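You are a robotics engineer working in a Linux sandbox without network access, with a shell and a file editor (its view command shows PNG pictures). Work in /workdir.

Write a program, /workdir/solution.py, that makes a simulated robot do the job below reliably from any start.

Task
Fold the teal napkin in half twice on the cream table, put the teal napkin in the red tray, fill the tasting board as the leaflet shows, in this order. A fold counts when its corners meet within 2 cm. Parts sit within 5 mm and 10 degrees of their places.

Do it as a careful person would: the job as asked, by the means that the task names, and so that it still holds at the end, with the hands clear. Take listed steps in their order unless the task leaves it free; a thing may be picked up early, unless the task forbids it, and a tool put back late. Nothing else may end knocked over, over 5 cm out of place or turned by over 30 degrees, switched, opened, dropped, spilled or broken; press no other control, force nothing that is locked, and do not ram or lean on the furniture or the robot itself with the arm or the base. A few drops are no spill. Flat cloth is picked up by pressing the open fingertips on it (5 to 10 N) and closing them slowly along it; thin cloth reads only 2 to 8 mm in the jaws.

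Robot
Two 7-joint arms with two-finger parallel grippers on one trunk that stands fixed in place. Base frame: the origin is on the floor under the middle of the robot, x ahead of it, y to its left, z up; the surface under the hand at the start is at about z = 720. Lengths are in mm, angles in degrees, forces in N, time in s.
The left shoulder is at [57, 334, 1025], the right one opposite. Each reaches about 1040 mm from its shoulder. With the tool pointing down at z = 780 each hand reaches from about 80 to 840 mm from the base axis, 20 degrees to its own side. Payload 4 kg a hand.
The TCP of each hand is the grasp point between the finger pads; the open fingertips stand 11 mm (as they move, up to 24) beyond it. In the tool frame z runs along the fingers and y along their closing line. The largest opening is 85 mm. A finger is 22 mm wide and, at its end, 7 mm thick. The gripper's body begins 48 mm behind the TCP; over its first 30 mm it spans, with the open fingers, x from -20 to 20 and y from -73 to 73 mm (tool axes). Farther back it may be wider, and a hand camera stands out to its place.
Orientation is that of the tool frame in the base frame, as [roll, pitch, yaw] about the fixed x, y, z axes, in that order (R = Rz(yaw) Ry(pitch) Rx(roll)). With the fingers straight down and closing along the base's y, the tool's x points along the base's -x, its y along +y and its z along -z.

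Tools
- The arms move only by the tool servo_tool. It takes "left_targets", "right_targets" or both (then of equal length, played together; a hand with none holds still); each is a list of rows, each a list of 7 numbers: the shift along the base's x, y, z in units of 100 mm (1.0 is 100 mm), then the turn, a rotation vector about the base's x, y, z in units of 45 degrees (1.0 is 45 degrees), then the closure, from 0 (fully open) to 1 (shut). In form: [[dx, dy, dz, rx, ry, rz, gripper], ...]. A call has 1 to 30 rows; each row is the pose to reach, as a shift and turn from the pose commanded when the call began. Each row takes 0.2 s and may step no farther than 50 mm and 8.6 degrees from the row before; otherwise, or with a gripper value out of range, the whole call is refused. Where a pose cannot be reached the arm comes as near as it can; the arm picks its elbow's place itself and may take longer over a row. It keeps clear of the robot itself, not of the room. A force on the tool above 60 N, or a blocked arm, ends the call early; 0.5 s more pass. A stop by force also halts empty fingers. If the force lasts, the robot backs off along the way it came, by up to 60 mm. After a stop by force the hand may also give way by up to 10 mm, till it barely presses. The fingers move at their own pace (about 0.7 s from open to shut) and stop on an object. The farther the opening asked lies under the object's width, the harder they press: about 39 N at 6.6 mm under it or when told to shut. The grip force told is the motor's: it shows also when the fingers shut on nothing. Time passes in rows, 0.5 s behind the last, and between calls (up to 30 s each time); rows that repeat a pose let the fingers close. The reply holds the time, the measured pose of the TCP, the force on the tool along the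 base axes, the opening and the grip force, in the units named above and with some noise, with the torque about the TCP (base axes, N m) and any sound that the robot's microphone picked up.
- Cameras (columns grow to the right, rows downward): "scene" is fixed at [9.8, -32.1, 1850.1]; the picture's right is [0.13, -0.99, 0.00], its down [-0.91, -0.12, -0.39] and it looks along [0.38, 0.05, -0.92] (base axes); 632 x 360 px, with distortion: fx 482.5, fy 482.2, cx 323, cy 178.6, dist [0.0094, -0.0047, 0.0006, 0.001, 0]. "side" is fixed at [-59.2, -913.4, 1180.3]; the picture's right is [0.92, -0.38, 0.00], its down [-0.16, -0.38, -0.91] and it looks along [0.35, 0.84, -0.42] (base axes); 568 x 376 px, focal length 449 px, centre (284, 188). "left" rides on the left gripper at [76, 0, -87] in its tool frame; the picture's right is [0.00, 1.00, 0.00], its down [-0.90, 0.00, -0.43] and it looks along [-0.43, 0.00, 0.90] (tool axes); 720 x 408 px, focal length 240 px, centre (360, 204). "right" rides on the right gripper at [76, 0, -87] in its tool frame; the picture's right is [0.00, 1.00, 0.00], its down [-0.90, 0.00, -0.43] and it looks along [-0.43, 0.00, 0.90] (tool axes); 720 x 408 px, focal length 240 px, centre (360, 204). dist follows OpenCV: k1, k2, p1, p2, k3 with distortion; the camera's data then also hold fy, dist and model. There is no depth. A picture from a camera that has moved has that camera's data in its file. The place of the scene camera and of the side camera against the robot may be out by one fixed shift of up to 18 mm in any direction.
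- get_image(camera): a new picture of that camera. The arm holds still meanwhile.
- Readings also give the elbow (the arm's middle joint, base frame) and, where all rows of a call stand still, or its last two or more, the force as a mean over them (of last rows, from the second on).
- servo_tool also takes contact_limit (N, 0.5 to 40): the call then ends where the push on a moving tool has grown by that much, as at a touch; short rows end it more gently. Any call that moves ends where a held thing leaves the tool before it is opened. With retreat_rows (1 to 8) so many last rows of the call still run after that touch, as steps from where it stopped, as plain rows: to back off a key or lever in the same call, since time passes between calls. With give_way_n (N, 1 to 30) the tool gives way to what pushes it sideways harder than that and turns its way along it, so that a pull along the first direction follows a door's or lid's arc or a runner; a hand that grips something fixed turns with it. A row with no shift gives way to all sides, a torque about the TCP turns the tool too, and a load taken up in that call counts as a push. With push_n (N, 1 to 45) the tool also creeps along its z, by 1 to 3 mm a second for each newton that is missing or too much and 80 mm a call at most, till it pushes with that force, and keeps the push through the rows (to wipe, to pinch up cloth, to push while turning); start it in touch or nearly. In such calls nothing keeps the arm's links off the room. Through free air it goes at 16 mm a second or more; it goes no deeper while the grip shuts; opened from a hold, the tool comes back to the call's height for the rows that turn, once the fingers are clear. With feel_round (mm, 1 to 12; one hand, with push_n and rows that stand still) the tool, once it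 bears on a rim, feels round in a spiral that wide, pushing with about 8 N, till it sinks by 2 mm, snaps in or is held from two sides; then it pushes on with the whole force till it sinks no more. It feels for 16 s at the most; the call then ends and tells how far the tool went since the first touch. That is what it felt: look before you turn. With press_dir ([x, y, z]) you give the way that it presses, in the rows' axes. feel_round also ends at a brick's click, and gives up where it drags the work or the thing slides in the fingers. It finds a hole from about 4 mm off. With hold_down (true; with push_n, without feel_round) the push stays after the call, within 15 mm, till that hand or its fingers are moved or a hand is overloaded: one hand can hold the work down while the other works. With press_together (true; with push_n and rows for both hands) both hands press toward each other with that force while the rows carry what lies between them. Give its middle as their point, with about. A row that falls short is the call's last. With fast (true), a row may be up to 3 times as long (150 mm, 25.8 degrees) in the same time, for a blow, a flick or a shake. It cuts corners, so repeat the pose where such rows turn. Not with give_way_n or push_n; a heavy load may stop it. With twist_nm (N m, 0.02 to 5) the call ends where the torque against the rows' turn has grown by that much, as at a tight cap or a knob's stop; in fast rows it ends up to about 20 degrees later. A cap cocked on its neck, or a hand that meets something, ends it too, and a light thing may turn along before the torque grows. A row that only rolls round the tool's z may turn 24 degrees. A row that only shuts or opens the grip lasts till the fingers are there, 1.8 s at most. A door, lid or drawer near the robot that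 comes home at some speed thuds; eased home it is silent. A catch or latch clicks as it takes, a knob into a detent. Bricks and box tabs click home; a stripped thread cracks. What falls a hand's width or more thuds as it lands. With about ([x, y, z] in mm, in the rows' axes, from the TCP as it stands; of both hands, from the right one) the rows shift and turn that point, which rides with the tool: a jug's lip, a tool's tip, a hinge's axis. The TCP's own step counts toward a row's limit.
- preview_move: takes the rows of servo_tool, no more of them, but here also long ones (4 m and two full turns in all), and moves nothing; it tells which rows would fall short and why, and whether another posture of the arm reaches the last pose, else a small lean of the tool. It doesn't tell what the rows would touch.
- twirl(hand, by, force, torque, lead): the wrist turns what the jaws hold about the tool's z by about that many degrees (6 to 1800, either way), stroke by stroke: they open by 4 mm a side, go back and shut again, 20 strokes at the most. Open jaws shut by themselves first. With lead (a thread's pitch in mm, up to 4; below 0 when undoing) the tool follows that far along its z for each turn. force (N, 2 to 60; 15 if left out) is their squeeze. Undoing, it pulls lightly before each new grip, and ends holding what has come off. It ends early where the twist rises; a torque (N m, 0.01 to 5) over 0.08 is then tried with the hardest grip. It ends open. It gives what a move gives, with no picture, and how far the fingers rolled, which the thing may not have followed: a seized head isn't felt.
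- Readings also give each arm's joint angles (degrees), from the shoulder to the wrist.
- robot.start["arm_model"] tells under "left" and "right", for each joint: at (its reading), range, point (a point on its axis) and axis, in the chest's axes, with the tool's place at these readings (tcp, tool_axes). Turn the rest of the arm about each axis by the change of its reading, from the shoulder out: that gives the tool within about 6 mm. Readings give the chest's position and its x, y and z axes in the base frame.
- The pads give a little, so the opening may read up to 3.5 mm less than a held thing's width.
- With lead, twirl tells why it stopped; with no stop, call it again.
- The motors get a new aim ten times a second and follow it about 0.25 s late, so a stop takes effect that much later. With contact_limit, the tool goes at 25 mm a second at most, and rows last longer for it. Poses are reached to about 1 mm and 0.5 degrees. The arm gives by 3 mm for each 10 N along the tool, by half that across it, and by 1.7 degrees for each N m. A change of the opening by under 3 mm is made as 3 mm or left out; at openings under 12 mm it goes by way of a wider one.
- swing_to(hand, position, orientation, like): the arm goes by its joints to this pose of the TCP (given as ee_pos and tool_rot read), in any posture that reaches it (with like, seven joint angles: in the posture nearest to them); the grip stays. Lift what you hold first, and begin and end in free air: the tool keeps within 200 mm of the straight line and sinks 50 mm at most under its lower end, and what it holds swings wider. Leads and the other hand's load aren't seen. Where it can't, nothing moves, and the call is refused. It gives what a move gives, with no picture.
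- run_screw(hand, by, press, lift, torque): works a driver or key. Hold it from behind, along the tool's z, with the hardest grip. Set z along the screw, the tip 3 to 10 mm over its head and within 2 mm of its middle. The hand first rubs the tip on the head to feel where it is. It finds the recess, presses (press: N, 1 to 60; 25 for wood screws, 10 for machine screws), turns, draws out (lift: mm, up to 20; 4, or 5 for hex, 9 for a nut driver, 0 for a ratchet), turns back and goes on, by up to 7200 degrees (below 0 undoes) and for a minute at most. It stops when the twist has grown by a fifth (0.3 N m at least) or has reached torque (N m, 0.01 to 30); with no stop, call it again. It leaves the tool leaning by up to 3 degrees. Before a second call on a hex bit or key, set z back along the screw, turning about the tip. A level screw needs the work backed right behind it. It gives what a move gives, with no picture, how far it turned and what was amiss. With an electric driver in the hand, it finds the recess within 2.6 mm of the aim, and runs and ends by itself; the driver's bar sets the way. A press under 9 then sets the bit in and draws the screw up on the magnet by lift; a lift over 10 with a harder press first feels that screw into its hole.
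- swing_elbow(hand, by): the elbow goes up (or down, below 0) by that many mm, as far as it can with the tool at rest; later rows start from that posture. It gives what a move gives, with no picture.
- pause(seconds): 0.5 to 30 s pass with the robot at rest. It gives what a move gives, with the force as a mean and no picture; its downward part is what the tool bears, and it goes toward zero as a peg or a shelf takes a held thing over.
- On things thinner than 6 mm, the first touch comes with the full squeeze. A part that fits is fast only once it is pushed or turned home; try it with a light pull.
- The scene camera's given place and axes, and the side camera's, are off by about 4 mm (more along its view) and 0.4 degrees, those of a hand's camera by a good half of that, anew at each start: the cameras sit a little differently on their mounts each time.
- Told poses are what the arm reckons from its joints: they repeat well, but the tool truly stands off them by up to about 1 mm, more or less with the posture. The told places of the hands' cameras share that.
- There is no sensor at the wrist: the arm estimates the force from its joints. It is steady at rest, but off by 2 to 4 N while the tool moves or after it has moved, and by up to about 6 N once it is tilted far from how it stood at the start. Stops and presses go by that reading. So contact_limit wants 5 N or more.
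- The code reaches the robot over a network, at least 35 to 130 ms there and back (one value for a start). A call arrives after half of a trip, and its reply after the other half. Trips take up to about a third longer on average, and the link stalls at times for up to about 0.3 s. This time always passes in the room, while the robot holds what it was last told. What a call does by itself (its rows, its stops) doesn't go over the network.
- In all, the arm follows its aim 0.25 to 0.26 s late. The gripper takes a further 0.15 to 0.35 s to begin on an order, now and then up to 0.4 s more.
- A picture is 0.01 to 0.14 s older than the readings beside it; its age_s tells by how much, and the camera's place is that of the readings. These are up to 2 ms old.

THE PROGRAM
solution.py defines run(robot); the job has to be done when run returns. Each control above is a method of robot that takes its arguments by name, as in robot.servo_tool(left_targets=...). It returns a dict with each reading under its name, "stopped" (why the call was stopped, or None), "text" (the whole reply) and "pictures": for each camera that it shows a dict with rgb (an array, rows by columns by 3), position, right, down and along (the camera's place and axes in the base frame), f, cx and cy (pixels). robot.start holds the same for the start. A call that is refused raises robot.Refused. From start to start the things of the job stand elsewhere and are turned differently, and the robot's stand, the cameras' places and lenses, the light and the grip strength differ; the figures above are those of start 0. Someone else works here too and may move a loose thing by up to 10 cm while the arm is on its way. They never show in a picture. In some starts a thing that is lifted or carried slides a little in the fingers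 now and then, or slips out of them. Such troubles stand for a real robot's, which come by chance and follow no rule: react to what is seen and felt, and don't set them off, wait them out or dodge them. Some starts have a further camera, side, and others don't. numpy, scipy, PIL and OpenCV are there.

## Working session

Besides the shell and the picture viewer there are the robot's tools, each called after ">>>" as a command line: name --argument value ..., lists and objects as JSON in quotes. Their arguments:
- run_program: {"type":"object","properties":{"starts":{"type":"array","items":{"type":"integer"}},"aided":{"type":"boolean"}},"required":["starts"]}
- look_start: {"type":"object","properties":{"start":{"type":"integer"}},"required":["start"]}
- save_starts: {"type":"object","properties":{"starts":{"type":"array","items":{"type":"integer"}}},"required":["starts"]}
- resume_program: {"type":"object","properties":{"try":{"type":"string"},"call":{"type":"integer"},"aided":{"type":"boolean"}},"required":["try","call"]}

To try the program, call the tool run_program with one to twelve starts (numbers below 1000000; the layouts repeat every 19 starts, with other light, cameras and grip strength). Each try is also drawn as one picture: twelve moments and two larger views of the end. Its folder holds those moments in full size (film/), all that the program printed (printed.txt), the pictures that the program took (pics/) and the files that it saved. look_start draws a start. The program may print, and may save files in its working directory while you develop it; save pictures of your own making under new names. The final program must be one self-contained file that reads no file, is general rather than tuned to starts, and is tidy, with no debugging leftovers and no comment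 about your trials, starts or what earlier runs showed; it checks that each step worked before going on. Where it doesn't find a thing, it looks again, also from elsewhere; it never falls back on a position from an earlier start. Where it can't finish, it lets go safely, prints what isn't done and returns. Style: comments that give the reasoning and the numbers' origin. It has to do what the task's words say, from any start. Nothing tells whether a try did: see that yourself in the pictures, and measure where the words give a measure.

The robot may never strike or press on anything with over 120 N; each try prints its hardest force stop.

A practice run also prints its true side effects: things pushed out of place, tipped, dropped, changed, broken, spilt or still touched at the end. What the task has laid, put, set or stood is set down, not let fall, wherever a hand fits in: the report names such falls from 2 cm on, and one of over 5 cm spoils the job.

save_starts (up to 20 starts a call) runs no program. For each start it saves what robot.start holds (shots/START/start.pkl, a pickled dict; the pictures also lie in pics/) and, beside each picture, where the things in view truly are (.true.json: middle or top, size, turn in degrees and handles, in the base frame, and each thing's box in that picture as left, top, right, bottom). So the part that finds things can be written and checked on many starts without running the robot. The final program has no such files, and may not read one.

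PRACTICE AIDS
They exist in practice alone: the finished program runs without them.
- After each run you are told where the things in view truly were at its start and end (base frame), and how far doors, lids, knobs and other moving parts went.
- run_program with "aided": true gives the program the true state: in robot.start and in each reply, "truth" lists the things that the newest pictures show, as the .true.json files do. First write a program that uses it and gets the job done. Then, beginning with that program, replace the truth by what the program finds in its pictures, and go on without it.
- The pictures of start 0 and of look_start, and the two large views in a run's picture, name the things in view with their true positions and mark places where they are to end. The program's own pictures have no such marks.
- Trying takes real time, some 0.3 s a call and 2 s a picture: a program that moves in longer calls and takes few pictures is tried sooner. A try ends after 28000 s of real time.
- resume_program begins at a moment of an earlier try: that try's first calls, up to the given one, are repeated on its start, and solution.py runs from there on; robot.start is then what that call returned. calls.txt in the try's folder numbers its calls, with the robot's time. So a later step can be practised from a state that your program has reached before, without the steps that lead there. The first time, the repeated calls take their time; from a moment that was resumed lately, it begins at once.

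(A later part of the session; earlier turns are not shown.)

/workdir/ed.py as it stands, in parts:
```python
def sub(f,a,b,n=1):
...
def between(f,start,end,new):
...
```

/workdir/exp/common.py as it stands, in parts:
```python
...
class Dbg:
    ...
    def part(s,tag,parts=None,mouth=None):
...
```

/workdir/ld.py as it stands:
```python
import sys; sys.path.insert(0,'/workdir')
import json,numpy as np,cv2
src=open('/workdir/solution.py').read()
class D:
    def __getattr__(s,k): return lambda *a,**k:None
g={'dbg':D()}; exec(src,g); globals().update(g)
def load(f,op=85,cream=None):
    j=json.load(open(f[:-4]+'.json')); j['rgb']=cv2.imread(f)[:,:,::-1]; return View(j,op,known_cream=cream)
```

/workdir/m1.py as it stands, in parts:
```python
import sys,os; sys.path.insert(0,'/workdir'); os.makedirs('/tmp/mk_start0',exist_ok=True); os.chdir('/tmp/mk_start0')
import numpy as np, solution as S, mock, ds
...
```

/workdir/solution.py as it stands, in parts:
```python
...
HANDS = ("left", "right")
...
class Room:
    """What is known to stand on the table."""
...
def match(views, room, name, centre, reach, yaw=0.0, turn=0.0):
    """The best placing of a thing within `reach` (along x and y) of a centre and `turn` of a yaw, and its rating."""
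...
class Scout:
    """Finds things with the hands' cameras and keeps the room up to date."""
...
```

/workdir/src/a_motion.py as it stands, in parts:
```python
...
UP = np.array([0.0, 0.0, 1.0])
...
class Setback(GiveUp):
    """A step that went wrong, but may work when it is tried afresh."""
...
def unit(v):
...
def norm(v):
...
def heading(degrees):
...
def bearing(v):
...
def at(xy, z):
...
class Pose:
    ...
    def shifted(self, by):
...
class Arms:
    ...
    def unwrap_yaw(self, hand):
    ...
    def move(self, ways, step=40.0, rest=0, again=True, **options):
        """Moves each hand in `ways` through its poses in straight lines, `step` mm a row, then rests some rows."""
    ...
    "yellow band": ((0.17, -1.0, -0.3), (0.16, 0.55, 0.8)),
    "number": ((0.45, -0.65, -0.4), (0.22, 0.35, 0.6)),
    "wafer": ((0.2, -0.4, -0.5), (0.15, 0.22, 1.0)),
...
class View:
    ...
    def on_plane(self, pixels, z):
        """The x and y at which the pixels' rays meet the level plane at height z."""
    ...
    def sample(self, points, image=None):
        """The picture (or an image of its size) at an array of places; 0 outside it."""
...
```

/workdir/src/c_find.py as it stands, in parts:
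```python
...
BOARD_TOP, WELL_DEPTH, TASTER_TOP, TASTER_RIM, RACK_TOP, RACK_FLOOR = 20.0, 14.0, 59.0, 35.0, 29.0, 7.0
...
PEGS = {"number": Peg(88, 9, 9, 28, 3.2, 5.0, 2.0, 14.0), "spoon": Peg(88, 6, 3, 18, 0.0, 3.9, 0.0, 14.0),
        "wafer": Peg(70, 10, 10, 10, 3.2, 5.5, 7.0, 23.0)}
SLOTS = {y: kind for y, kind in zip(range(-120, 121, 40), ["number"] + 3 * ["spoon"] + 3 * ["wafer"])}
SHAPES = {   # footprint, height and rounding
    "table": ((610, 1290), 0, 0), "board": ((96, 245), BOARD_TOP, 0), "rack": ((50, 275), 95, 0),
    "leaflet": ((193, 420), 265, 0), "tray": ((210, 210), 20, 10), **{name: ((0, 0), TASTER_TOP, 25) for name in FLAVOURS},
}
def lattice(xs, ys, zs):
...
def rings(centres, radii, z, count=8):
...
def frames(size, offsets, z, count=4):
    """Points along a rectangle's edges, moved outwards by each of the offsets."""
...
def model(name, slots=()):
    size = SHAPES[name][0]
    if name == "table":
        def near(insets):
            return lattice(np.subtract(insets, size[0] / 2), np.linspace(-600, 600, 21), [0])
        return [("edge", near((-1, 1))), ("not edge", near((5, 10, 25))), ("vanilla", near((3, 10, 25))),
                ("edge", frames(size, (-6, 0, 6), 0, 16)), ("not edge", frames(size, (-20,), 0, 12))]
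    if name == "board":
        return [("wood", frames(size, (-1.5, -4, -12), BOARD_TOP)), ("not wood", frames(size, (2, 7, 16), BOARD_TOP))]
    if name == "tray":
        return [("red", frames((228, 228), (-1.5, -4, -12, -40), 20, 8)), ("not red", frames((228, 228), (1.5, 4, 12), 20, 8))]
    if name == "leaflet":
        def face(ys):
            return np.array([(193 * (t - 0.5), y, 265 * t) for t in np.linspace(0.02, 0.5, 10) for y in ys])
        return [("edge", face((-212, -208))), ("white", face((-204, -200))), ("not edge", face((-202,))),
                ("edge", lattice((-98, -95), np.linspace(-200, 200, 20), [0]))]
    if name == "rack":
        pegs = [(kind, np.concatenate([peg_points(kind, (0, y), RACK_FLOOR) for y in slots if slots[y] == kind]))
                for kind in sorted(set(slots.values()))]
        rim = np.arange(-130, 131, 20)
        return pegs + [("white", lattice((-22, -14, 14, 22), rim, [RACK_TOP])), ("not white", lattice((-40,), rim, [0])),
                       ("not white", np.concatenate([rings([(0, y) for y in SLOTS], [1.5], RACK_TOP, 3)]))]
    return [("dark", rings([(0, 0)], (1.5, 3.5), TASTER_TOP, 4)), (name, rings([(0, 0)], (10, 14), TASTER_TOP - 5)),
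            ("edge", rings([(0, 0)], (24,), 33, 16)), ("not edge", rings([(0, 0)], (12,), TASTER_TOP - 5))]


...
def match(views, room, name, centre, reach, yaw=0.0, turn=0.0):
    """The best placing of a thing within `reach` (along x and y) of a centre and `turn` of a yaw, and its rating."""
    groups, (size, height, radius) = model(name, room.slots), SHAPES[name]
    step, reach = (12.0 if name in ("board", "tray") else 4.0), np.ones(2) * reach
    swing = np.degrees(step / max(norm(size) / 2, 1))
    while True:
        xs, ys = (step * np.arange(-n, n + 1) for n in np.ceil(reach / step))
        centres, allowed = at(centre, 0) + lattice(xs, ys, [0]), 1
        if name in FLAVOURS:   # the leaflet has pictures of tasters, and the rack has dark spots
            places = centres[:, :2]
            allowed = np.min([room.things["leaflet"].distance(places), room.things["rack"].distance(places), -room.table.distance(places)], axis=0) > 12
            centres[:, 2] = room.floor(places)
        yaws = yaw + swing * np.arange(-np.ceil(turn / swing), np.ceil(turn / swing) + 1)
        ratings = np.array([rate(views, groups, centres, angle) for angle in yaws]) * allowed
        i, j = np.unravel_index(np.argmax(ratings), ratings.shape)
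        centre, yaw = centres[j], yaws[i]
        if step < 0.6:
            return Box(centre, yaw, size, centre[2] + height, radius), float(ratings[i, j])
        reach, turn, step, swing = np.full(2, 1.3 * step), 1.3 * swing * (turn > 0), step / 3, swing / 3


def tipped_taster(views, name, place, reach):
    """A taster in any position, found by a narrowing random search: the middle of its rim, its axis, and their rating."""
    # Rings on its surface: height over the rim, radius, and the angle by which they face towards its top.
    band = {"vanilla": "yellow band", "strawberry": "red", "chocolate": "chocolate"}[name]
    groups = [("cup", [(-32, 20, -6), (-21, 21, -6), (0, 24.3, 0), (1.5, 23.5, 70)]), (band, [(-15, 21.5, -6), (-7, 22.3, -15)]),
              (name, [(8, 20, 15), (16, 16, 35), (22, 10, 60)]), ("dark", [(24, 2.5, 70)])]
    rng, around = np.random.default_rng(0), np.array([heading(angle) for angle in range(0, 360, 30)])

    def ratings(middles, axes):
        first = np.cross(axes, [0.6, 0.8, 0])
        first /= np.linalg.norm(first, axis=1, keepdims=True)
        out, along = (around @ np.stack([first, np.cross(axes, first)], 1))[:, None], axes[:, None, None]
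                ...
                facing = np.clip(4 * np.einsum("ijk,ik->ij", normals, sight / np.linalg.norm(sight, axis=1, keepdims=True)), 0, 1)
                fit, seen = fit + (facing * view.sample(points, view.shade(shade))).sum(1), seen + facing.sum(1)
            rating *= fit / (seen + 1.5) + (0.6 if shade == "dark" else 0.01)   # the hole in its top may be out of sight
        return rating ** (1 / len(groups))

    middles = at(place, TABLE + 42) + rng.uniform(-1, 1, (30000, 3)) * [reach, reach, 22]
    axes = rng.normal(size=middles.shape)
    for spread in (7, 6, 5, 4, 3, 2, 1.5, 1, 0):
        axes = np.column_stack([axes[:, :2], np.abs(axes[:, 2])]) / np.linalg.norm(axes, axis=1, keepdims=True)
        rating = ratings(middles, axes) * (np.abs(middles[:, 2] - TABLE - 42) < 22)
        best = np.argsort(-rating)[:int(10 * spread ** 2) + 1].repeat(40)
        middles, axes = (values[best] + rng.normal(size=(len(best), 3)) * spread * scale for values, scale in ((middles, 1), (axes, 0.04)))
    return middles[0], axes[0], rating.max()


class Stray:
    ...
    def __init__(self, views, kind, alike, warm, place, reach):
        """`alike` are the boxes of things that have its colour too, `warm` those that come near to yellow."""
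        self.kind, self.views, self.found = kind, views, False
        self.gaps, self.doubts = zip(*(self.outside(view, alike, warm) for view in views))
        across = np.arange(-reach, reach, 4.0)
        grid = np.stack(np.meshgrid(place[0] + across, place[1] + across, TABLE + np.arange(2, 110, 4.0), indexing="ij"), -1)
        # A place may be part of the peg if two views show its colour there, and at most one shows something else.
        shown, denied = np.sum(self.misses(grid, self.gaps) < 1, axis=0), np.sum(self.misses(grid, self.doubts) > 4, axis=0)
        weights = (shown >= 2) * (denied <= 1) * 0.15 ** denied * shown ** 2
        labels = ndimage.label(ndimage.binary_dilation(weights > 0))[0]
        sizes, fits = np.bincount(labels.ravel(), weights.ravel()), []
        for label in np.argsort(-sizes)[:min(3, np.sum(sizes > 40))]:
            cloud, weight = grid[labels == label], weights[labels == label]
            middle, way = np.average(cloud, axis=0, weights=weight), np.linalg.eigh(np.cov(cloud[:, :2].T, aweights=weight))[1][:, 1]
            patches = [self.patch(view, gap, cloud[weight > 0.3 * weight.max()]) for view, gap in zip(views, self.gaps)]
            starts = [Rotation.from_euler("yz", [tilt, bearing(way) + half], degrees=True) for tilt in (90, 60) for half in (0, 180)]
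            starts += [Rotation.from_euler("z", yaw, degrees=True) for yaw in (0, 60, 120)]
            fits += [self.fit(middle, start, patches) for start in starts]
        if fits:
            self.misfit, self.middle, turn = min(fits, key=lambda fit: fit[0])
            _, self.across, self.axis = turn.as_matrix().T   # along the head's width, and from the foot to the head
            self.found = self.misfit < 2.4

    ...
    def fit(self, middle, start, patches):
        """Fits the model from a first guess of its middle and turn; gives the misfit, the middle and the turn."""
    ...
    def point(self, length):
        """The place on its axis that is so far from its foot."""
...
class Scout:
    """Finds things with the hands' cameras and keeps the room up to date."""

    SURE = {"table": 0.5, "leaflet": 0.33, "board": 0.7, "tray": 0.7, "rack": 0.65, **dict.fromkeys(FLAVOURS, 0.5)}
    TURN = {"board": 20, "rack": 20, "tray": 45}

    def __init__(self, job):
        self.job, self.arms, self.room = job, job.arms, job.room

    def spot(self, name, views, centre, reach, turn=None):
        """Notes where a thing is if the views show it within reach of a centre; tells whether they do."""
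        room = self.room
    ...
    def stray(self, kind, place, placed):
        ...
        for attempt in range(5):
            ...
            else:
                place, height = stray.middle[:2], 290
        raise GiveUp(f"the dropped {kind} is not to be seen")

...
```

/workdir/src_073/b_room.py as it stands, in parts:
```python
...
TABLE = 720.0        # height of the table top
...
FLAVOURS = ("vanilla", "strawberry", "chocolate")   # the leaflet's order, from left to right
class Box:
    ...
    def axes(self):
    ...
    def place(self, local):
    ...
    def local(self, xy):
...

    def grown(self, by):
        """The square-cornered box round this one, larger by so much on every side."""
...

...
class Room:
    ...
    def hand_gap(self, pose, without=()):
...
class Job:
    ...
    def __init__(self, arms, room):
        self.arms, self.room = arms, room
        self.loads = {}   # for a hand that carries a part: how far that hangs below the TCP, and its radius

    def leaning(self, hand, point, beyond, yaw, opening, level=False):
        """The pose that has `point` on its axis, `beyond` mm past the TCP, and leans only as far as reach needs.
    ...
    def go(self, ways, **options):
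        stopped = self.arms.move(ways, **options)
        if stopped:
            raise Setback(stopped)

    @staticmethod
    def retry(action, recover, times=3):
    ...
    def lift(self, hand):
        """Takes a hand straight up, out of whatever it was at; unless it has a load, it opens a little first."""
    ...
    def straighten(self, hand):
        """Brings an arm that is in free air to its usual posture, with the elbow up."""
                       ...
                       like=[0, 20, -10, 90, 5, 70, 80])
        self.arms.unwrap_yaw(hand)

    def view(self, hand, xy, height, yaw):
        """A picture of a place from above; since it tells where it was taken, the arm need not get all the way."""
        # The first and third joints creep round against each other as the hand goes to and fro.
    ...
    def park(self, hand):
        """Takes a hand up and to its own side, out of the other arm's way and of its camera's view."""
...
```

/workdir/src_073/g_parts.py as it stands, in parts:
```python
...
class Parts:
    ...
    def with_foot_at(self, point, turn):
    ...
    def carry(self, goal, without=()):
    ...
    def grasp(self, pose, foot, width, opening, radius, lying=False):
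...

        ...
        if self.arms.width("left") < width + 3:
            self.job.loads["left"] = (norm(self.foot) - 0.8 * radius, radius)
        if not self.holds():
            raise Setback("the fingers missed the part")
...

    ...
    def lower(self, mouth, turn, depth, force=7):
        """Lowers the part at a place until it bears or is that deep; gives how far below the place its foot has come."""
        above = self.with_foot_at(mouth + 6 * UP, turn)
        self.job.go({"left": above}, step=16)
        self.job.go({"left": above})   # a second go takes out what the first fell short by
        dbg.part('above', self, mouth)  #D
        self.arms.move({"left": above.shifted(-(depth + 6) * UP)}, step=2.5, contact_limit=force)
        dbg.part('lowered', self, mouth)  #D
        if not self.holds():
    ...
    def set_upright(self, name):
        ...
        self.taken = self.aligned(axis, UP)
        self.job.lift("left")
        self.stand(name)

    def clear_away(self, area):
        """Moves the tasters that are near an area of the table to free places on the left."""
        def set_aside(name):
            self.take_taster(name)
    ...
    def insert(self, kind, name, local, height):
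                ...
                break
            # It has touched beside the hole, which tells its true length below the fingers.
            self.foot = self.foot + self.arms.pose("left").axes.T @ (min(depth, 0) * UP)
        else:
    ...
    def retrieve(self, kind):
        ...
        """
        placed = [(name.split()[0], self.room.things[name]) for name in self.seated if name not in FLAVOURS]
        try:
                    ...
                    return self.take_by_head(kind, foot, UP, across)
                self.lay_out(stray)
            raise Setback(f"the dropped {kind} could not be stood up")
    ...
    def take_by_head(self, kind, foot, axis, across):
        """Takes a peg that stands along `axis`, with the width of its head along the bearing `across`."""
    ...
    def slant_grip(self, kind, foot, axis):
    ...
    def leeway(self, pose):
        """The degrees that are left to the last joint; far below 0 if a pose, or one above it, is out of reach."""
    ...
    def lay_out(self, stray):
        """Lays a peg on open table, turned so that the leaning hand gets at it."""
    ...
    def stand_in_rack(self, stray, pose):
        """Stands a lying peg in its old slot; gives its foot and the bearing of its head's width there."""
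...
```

View /workdir/view/m.png

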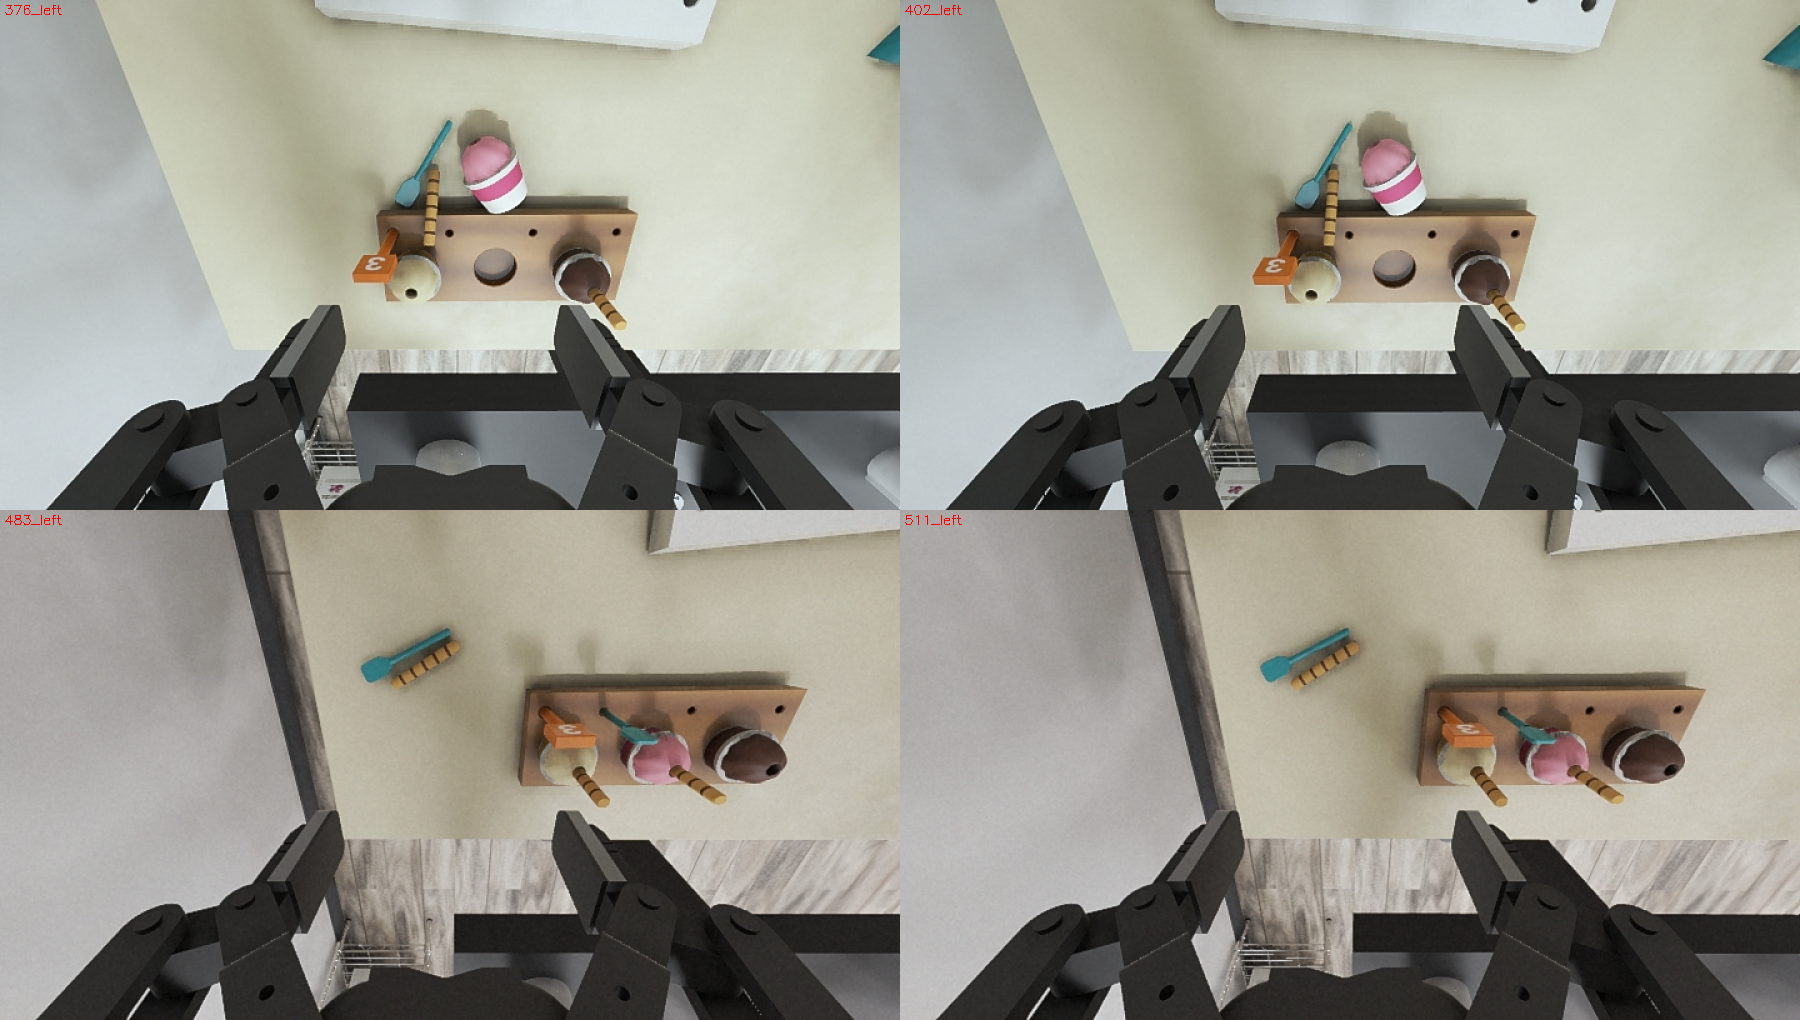

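```bash
cd /workdir; cat > p_tmp.py <<'EOF'
from ed import *
f='src/c_find.py'
sub(f,'''    if name == "rack":
        pegs =''','''    if name == "rack" and not slots:
        # From close by its block is the better mark; the ends count by themselves, since the holes repeat.
        def ends(distances):
            return lattice((-19, -12, 12, 19), np.outer((-1, 1), distances).ravel(), [RACK_TOP])
        return [("white", frames(size, (-1.5, -4, -8), RACK_TOP, 6)), ("edge", lattice((-25, 25), range(-130, 131, 20), [RACK_TOP])),
                ("edge", ends([137.5])), ("not white", ends([139.5, 143, 148])), ("not white", slot_marks)]
    if name == "rack":
        pegs =''')
sub(f,'''        return pegs + [("white", lattice((-22, -14, 14, 22), rim, [RACK_TOP])), ("not white", lattice((-40,), rim, [0])),
                       ("not white", np.concatenate([rings([(0, y) for y in SLOTS], [1.5], RACK_TOP, 3)]))]''',
'''        return pegs + [("white", lattice((-22, -14, 14, 22), rim, [RACK_TOP])), ("not white", lattice((-40,), rim, [0])), ("not white", slot_marks)]''')
sub(f,'''    size = SHAPES[name][0]
    if name == "table":''','''    size, slot_marks = SHAPES[name][0], rings([(0, y) for y in SLOTS], [1.5], RACK_TOP, 3)
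    if name == "table":''')
sub(f,'model(name, room.slots), SHAPES[name]','model(name, room.slots if np.max(reach) > 20 else {}), SHAPES[name]')
sub(f,'"rack": 0.65,','"rack": 0.73,')
# G
sub(f,'''        if fits:
            self.misfit''','''        fits = [fit for fit in fits if norm(fit[1] - at(place, TABLE)) < 1.5 * reach and fit[1][2] < TABLE + 130]
        if fits:
            self.misfit''')
sub(f,'''                place, height = stray.middle[:2], 290
''','''                place, height = room.table.nearest(stray.middle), 290
''')
# H
sub(f,'''        axes = np.column_stack([axes[:, :2], np.abs(axes[:, 2])]) / np.linalg.norm(axes, axis=1, keepdims=True)
        rating = ratings(middles, axes) * (np.abs(middles[:, 2] - TABLE - 42) < 22)
''','''        axes /= np.linalg.norm(axes, axis=1, keepdims=True)
        # Lying on its rim and its scoop, it points some 30 degrees downwards.
        rating = ratings(middles, axes) * (np.abs(middles[:, 2] - TABLE - 42) < 22) * (axes[:, 2] > -0.55)
''')
sub(f,'"strawberry": "red",','"strawberry": "pink band",')
f='src/b_room.py'
sub(f,'''    def grown(self, by):''','''    def nearest(self, xy):
        return self.place(np.clip(self.local(xy), -self.size / 2, self.size / 2))

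    def grown(self, by):''')
# D
sub(f,'''        self.loads = {}   # for a hand that carries a part: how far that hangs below the TCP, and its radius
''','''        self.loads = {}      # for a hand that carries a part: how far that hangs below the TCP, and its radius
        self.stuck = set()   # the hands that have failed to reach an aim since their arm was last straightened
''')
sub(f,'''        if stopped:
            raise Setback(stopped)
''','''        if stopped:
            self.stuck |= set(ways)
            raise Setback(stopped)
''')
sub(f,'''        self.arms.unwrap_yaw(hand)

    def view''','''        self.arms.unwrap_yaw(hand)
        self.stuck.discard(hand)

    def view''')
f='src/g_parts.py'
sub(f,'''        self.job.lift("left")
        if not holding:
''','''        self.job.lift("left")
        if "left" in self.job.stuck:
            self.job.park("left")
            self.job.straighten("left")
        if not holding:
''')
# C
sub(f,'''            self.job.loads["left"] = (norm(self.foot) - 0.8 * radius, radius)
''','''            slack = 18 * (width < 20)   # a peg may slide down in the fingers by about that much
            self.job.loads["left"] = (norm(self.foot) - 0.8 * radius + slack, radius)
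''')
sub(f,'''        self.job.go({"left": above}, step=16)
        self.job.go({"left": above})   # a second go takes out what the first fell short by
        dbg.part('above', self, mouth)  #D
        self.arms.move({"left": above.shifted(-(depth + 6) * UP)}, step=2.5, contact_limit=force)
''','''        # The part may have slid down in the fingers, so the way to just above the place is felt too.
        if not self.arms.move({"left": above}, step=3.5, contact_limit=7):
            self.job.go({"left": above})   # a second go takes out what the first fell short by
            dbg.part('above', self, mouth)  #D
            self.arms.move({"left": above.shifted(-(depth + 6) * UP)}, step=2.5, contact_limit=force)
''')
sub(f,'''            # It has touched beside the hole, which tells its true length below the fingers.
''','''            # A touch beside the hole tells the peg's true length below the fingers. A wafer that stops so high has made one.
            if kind != "wafer":
                beside = found + at(11 * heading(board.yaw), 0)
                self.carry(self.with_foot_at(beside + 35 * UP, turn))
                depth = self.lower(beside, turn, 5)
''')
# F
between(f,'''        placed = [(name.split()''','''                self.lay_out(stray)''','''        def slant(axis):
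            return self.slant_grip(kind, stray.middle - length / 2 * axis, axis)

        def ease(axis):
            return min(self.room.hand_gap(slant(axis)) - 8, self.leeway(slant(axis)))

        length = PEGS[kind].length
        placed = [(name.split()[0], self.room.things[name]) for name in self.seated if name not in FLAVOURS]
        try:
            for _ in range(5):
                stray = self.scout.stray(kind, self.left_at, placed)
                if stray.axis[2] > 0.7:
                    # The fit puts a standing peg some 3 mm too high, and does not tell a slight lean well.
                    return self.take_by_head(kind, stray.point(-3), stray.axis if stray.axis[2] < 0.98 else UP, bearing(stray.across))
                if kind == "wafer":   # its two ends are alike
                    stray.axis = max(stray.axis, -stray.axis, key=ease)
                if max(stray.point(0)[2], stray.point(length)[2]) < TABLE + 15 and ease(stray.axis) > 0:
                    foot, across = self.stand_in_rack(stray, slant(stray.axis))
                    return self.take_by_head(kind, foot, UP, across)
''')
EOF
PYTHONPATH=. python3 p_tmp.py; cat tt.py; grep -h TIPPED runs/07[23]*/log.txt | cut -c1-130
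```

```text
from st2 import *
import time
np.set_printoptions(suppress=True)
ims=[]; seen=set()
for c in cases('071'):
    if c['h']>300 or (c['s'],c['kind']) in seen or c['kind']=='number' or c['s'] not in (1950,1954,1955,1960,1952,1958,1959): continue
    L=open(f"runs/071_start{c['s']}/log.txt").read(); b=np.array([float(x) for x in re.findall(r'found board \S+ \[ *(-?\d+)\. +(-?\d+)',L)[0]])
    vs=[load(f,85) for f in c['files']]
    for n in FLAVOURS:
        tr=b+WELLS[n]
        if min(v.sample(at(tr,750)[None,None],v.clear)[0,0] for v in vs)<0.5 or (c['s'],n) in seen: continue
        seen.add((c['s'],n)); t0=time.time()
        m,a,r=tipped_taster(vs,n,np.add(tr,[20,-20]),110)
        print(len(ims)//2,c['s'],n,'r %.2f'%r,'err',((m-5*a)[:2]-tr).round(1),'z',m[2].round(),'tilt',round(np.degrees(np.arccos(a[2]))),'az',round(bearing(a)),'%.1fs'%(time.time()-t0))
        for v in vs[:2]:
            c_=v.pixels(m); im=cv2.warpAffine(v.rgb[:,:,::-1],np.float32([[3,0,120-3*c_[0]],[0,3,120-3*c_[1]]]),(240,240)); f=lambda p:tuple(int(x) for x in (v.pixels(p)-c_)*3+120)
            u=unit(np.cross(a,[.6,.8,0])); w=np.cross(a,u)
            for h,rr in((0,24.5),(-35,19.5),(24,3)):
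                for t in range(0,360,15): cv2.circle(im,f(m+h*a+rr*(np.cos(np.radians(t))*u+np.sin(np.radians(t))*w)),1,(255,0,0),-1)
            ims.append(im)
while len(ims)%8: ims.append(0*im)
cv2.imwrite('view/m.png',np.vstack([np.hstack(ims[i:i+8]) for i in range(0,len(ims),8)]))
250.4 #137 TIPPED strawberry r 0.58 [471. 292. 747.] tilt 85 az 33 err [-1.4 -0.5  3.6] true tilt 82
281.8 #162 TIPPED strawberry r 0.55 [470. 292. 746.] tilt 84 az 33 err [-2.2 -1.   2.1] true tilt 82
313.9 #187 TIPPED strawberry r 0.55 [470. 292. 745.] tilt 84 az 33 err [-2.4 -1.   1.3] true tilt 82
226.2 #129 TIPPED chocolate r 0.82 [381. 241. 764.] tilt 48 az -59 err [1.6 0.1 0.7] true tilt 50
205.8 #120 TIPPED vanilla r 0.41 [568. 384. 783.] tilt 90 az -179 err [ 535.1 -181.8  760.2] true tilt 82
232.3 #141 TIPPED vanilla r 0.46 [572. 391. 744.] tilt 87 az 177 err [ 538.6 -175.6  720.6] true tilt 82
257.6 #162 TIPPED vanilla r 0.34 [563. 304. 783.] tilt 89 az 178 err [ 530.4 -262.6  759.7] true tilt 82
310.4 #202 TIPPED chocolate r 0.70 [504. 316. 756.] tilt 1 az 79 err [-1.3 -1.7  0.7] true tilt 0
171.1 #100 TIPPED strawberry r 0.75 [308. 243. 775.] tilt 1 az -30 err [ 0.8 -0.  -0.2] true tilt 0
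292.0 #173 TIPPED chocolate r 0.70 [564. 222. 751.] tilt 3 az -66 err [-0.5 -0.4 -3.6] true tilt 0
206.6 #120 TIPPED vanilla r 0.64 [467. 354. 767.] tilt 27 az -117 err [-0.6 -0.2  1.1] true tilt 30
289.5 #182 TIPPED chocolate r 0.72 [574.  85. 753.] tilt 3 az -126 err [ 0.9  0.5 -2.1] true tilt 0
260.2 #148 TIPPED chocolate r 0.82 [328. 234. 775.] tilt 3 az -87 err [ 0.5  0.5 -0.4] true tilt 0
225.3 #131 TIPPED vanilla r 0.75 [452. 429. 747.] tilt 90 az 67 err [3.1 4.9 2.9] true tilt 118
300.6 #171 TIPPED vanilla r 0.84 [410. 435. 744.] tilt 80 az 178 err [-0.1  0.5  0.3] true tilt 82
139.3 #88 TIPPED vanilla r 0.51 [530. 313. 742.] tilt 71 az 164 err [ 63.6 -60.   -9.9] true tilt 0
179.7 #121 TIPPED vanilla r 0.63 [336. 315. 763.] tilt 42 az 6 err [-0.2  0.3 -0.3] true tilt 45
243.2 #159 TIPPED vanilla r 0.59 [318. 456. 755.] tilt 7 az 48 err [-1.2 -1.2  0.2] true tilt 0
304.8 #200 TIPPED strawberry r 0.38 [210. 233. 746.] tilt 19 az -44 err [-8.1 -1.7 -2.3] true tilt 118
242.0 #148 TIPPED chocolate r 0.66 [409. 137. 772.] tilt 11 az 95 err [-0.4 -0.2 17.5] true tilt 0
```

```bash
cd /workdir; sed -i 's|    "number": ((0.45|    "pink band": ((0.7, 0.35, -0.8), (0.35, 0.22, 0.9)),\n    "number": ((0.45|' src/a_motion.py; ./build.sh; cat > tt2.py <<'EOF'
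from ld import *
import glob,re
np.set_printoptions(suppress=True)
for d in sorted(glob.glob('runs/07[23]_start*')):
    calls=[l.split() for l in open(d+'/calls.txt')]
    pics=[f for f in sorted(glob.glob(d+'/pics/*.png'),key=lambda f:int(f.split('/')[-1].split('_')[0])) if '/000_' not in f]
    gi=[c for c in calls if c[-1]=='get_image']; off=len(gi)-len(pics); L=open(d+'/log.txt').read()
    for m in re.finditer(r'([\d.]+) #\d+ TIPPED (\w+) r (\S+) \[(.*?)\] tilt (\d+) az (\S+) err \[(.*?)\] true tilt (\d+)',L):
        i=[i for i,c in enumerate(gi) if float(c[1])<float(m[1])+0.8][-1]-off; cream=load(pics[0]).cream
        vs=[load(f,85,cream) for f in pics[i-2:i+1]]; v=lambda t:np.array(t.split(),float)
        t,az=np.radians(int(m[5])),int(m[6]); ax=at(heading(az)*np.sin(t),np.cos(t)); tr=v(m[4])-5*ax-v(m[7])
        if abs(v(m[7])).max()>200: continue
        p=vs[2].on_plane(np.array([[360.,125]]),TABLE)[0]
        rim,a,r=tipped_taster(vs,m[2],tr[:2]+[25,-15],110)
        band=''
        if m[2]=='strawberry' and int(m[8])>60:
            out=unit(UP-a*a[2]); c=vs[0].sample((rim-11*a+22*out)[None,None],vs[0].tint)[0,0]; band=np.round([c[0]-c[1],c[2]-c[1],c[1]],2)
        print(d[-4:],m[2],'old',m[3],'new %.2f'%r,'tilt',round(np.degrees(np.arccos(a[2]))),'true',m[8],'err',(rim-5*a-tr).round(),band)
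EOF
python3 tt2.py
```

```text
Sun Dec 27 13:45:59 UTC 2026
1962 strawberry old 0.58 new 0.91 tilt 83 true 82 err [-2.  0.  3.] [ 0.62  0.44 -0.52]
1962 strawberry old 0.55 new 0.88 tilt 82 true 82 err [-3. -1.  1.] [ 0.61  0.44 -0.5 ]
1962 strawberry old 0.55 new 0.88 tilt 79 true 82 err [-2.  0.  3.] [ 0.6   0.44 -0.5 ]
1963 chocolate old 0.82 new 0.82 tilt 47 true 50 err [ 2. -3. -2.] 
1964 chocolate old 0.70 new 0.71 tilt 3 true 0 err [ 0. -2. -2.] 
1965 strawberry old 0.75 new 0.71 tilt 1 true 0 err [-1.  2. -1.] 
1966 chocolate old 0.70 new 0.69 tilt 117 true 0 err [ -2. -15.  10.] 
1967 vanilla old 0.64 new 0.69 tilt 28 true 30 err [1. 0. 1.] 
1967 chocolate old 0.72 new 0.79 tilt 2 true 0 err [ 1.  1. -3.] 
1969 chocolate old 0.82 new 0.81 tilt 2 true 0 err [ 3. -1.  1.] 
1970 vanilla old 0.75 new 0.85 tilt 109 true 118 err [4. 4. 7.] 
1970 vanilla old 0.84 new 0.85 tilt 80 true 82 err [2. 1. 7.] 
1971 vanilla old 0.51 new 0.61 tilt 3 true 0 err [-2.  3.  1.] 
1971 vanilla old 0.63 new 0.64 tilt 44 true 45 err [-2.  2.  2.] 
1971 vanilla old 0.59 new 0.55 tilt 7 true 0 err [-3.  2.  1.] 
1971 strawberry old 0.38 new 0.50 tilt 113 true 118 err [-5.  4.  1.] [ 0.57  0.43 -0.48]
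1972 chocolate old 0.66 new 0.73 tilt 111 true 0 err [ -1. -15.   9.] 
```

```bash
cd /workdir; cat > p_tmp.py <<'EOF'
from ed import *
f='src/c_find.py'
sub(f,'''        axes /= np.linalg.norm(axes, axis=1, keepdims=True)
        # Lying on its rim and its scoop, it points some 30 degrees downwards.
        rating = ratings(middles, axes) * (np.abs(middles[:, 2] - TABLE - 42) < 22) * (axes[:, 2] > -0.55)
''','''        axes = np.column_stack([axes[:, :2], np.abs(axes[:, 2])]) / np.linalg.norm(axes, axis=1, keepdims=True)
        rating = ratings(middles, axes) * (np.abs(middles[:, 2] - TABLE - 42) < 22)
''')
sub('src/a_motion.py','"pink band": ((0.7, 0.35, -0.8), (0.35, 0.22, 0.9))','"pink band": ((0.7, 0.42, -0.7), (0.35, 0.22, 0.9))')
sub('src/g_parts.py','0.58','0.55',0)
EOF
PYTHONPATH=. python3 p_tmp.py; ./build.sh common e14; (timeout 280 python3 m2.py 1950 1951 1952 2>&1 | tail -12 | cut -c1-600) ; cat > exp/e16.py <<'EOF'
def run(robot):
    dbg.cap=700; dbg.cap2=1300
    try: run0(robot)
    except Limit: log('LIMIT')
EOF
./build.sh common e16; timeout 200 python3 m1.py 3800 3801 3802 2>&1 | tail | cut -c1-400
```

```text
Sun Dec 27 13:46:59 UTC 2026
    napkin.centre = scout.survey().centre
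                    ~~~~~~~~~~~~^^
  File "/workdir/solution.py", line 2586, in survey
    o=sv(s); s.room.things['napkin']=Box(o.centre,0,(0,0),50,120); return o
  File "/workdir/solution.py", line 959, in survey
    views[hand].append(arms.picture(hand))
                       ~~~~~~~~~~~~^^^^^^
  File "/workdir/solution.py", line 2559, in picture
    r=s.robot.get_image(camera=c); s.keep(r); s.n+=1
  File "/workdir/mock.py", line 54, in get_image
    v=S.View(pic); pts=np.concatenate([np.linspace(a,b,40) for a,b in zip(poly,np.roll(poly,-1,0))])
TypeError: View.__init__() missing 1 required positional argument: 'opening'
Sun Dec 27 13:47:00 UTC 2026
start 3800
Traceback (most recent call last):
  File "/workdir/m1.py", line 38, in <module>
    S.run(m)
    ~~~~~^^^
  File "/workdir/solution.py", line 2581, in run
    try: run0(robot)
         ^^^^
NameError: name 'run0' is not defined. Did you mean: 'run'?
```

```bash
cd /workdir; cat > sv.py <<'EOF'
# offline survey check with the new table reference
from ld import *
import glob,sys,re
for d in sys.argv[1:]:
    pics=[f for f in sorted(glob.glob(d+'/pics/*.png'),key=lambda f:int(f.split('/')[-1].split('_')[0])) if '/000_' not in f][:4]
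    V={}
    for h in HANDS:
        fs=[f for f in pics if h in f]; a=load(fs[0]); V[h]=[a,load(fs[1],85,a.cream)]
    room=Room(); room.table,r=match(V['left']+V['right'],room,'table',(580,-75),180); out=['table %.2f'%r]
    for name, hand, local, reach in (("leaflet", "left", (190, 380), (50, 120)), ("board", "left", (-100, 300), (170, 250)),("rack", "left", (40, 300), (130, 200)), ("tray", "right", (0, -300), (200, 250))):
        b,r=match(V[hand],room,name,room.table.place(local),reach,0,Scout.TURN.get(name,0)); out+=['%s %.2f %s'%(name,r,b.centre.round())]
    print(d[-5:],*out,'| old',re.findall(r'found \w+ (\S+)',open(d+'/log.txt').read())[:5])
EOF
sleep 45; python3 - <<'EOF'
import subprocess,os
os.chdir('/workdir')
s=open('ld.py').read().replace("open('/workdir/solution.py').read()","''.join(open(f).read() for f in sorted(__import__('glob').glob('/workdir/src/*.py')))"); open('ld.py','w').write(s)
EOF
python3 sv.py runs/073_start19{62,63,64,65,68,69,73}
```

```text
t1962 table 0.72 leaflet 0.77 [751. 361.] board 0.97 [382. 276.] rack 0.97 [596. 283.] tray 0.98 [ 424. -354.] | old ['0.73', '0.75', '0.97', '0.97', '0.98']
t1963 table 0.75 leaflet 0.85 [744. 410.] board 0.92 [379. 318.] rack 0.97 [589. 367.] tray 0.98 [ 623. -351.] | old ['0.75', '0.85', '0.93', '0.97', '0.98']
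t1964 table 0.67 leaflet 0.82 [732. 331.] board 0.95 [381. 271.] rack 0.97 [582. 281.] tray 0.97 [ 551. -379.] | old ['0.69', '0.79', '0.96', '0.97', '0.97']
t1965 table 0.75 leaflet 0.88 [690. 293.] board 0.90 [336. 226.] rack 0.91 [536. 252.] tray 0.98 [ 484. -378.] | old ['0.76', '0.87', '0.91', '0.91', '0.98']
t1968 table 0.77 leaflet 0.68 [804. 359.] board 0.97 [432. 274.] rack 0.97 [638. 214.] tray 0.93 [ 602. -328.] | old ['0.68', '0.52', '0.47', '0.42', '0.36']
t1969 table 0.75 leaflet 0.70 [685. 422.] board 0.92 [330. 322.] rack 0.87 [544. 295.] tray 0.98 [ 535. -297.] | old ['0.75', '0.70', '0.92', '0.87', '0.98']
t1973 table 0.64 leaflet 0.66 [782. 305.] board 0.86 [435. 219.] rack 0.77 [639. 197.] tray 0.95 [ 626. -389.] | old ['0.68', '0.40', '0.23', '0.24', '0.24']
```

```bash
cd /workdir; sed -i 's/"leaflet": 0.33,/"leaflet": 0.4,/' src/c_find.py; sed -i 's/S.View(pic)/S.View(pic,85)/' mock.py; sed -i '1i run0=run; Arms=X\nDbg.now=lambda s:time.strftime("%H:%M:%S")' exp/e16.py; ./build.sh common e14; mkdir -p /tmp/A /tmp/B; cp solution.py /tmp/A/; (timeout 250 python3 m2.py 1950 1951 2>&1 | tail -12 | cut -c1-700) & sleep 5; ./build.sh common e16; sed 's#mk_start0#mk2_start0#g' m1.py > m1b.py; timeout 240 python3 m1b.py 3800 3801 3802 2>&1 | tail | cut -c1-400; wait
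```

```text
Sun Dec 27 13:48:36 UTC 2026
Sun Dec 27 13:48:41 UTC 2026
   edge 200 tray [ 534. -298.] 3 cleared None
   ['DROP number 0.74 [386. 424. 800.]', 'SETBACK drop', 'DROP strawberry [406. 288. 803.]', 'SETBACK drop', '182.8 #122 TIPPED strawberry r 0.80 [406. 288. 760.] tilt 35 az 143 err [-33.4  45.    5.9', 'DROP wafer 0.86 [337. 406. 850.]', 'SETBACK drop', 'DROP spoon 0.55 [405. 201. 810.]', 'SETBACK drop']
start 1951
    ROOM left -2 grasp<grasp<take_peg<insert
    ROOM left 1 lower<lower<stand<set_upright<recover
    ROOM left -10 grasp<grasp<take_by_stem<lay_out
    ROOM left -10 grasp<grasp<take_by_stem<lay_out<retrieve
    ROOM left -13 lift<lay_out<retrieve<take_peg<insert
    ROOM left 2 release<stand_in_rack<retrieve<take_peg<insert
The job is done.
   edge 200 tray [ 446. -395.] 36 cleared None
   ['DROP number 0.49 [416. 331. 820.]', 'SETBACK drop', 'DROP chocolate [309. 124. 816.]', 'SETBACK drop', '150.0 #108 TIPPED chocolate r 0.80 [309. 124. 760.] tilt 55 az 161 err [-140.2   86.8    7', 'DROP wafer 0.87 [336. 227. 830.]', 'SETBACK drop', 'DROP spoon 0.23 [437.  89. 810.]', 'SETBACK drop']
    REACH left 733 lay_over<fold<first_fold<action<retry
   edge 200 tray [ 384. -543.] 6 cleared [ 384. -543.]
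   ['spot [ 450. -155.]', 'SETBACK the fingers do not get all layers of the napkin', 'SETBACK the fingers do not get all layers of the napkin']
start 3801
   edge 350 tray [ 566. -593.] -39 cleared [ 566. -593.]
   ['spot [ 525. -175.]', 'SETBACK the fingers do not get all layers of the napkin', 'SETBACK the fingers do not get all layers of the napkin']
start 3802
    REACH left 732 lay_over<fold<first_fold<action<retry
   edge 350 tray [ 567. -461.] 10 cleared [ 567. -461.]
   ['spot [525. -65.]', 'SETBACK the fingers do not get all layers of the napkin', 'SETBACK the fingers do not get all layers of the napkin']
```

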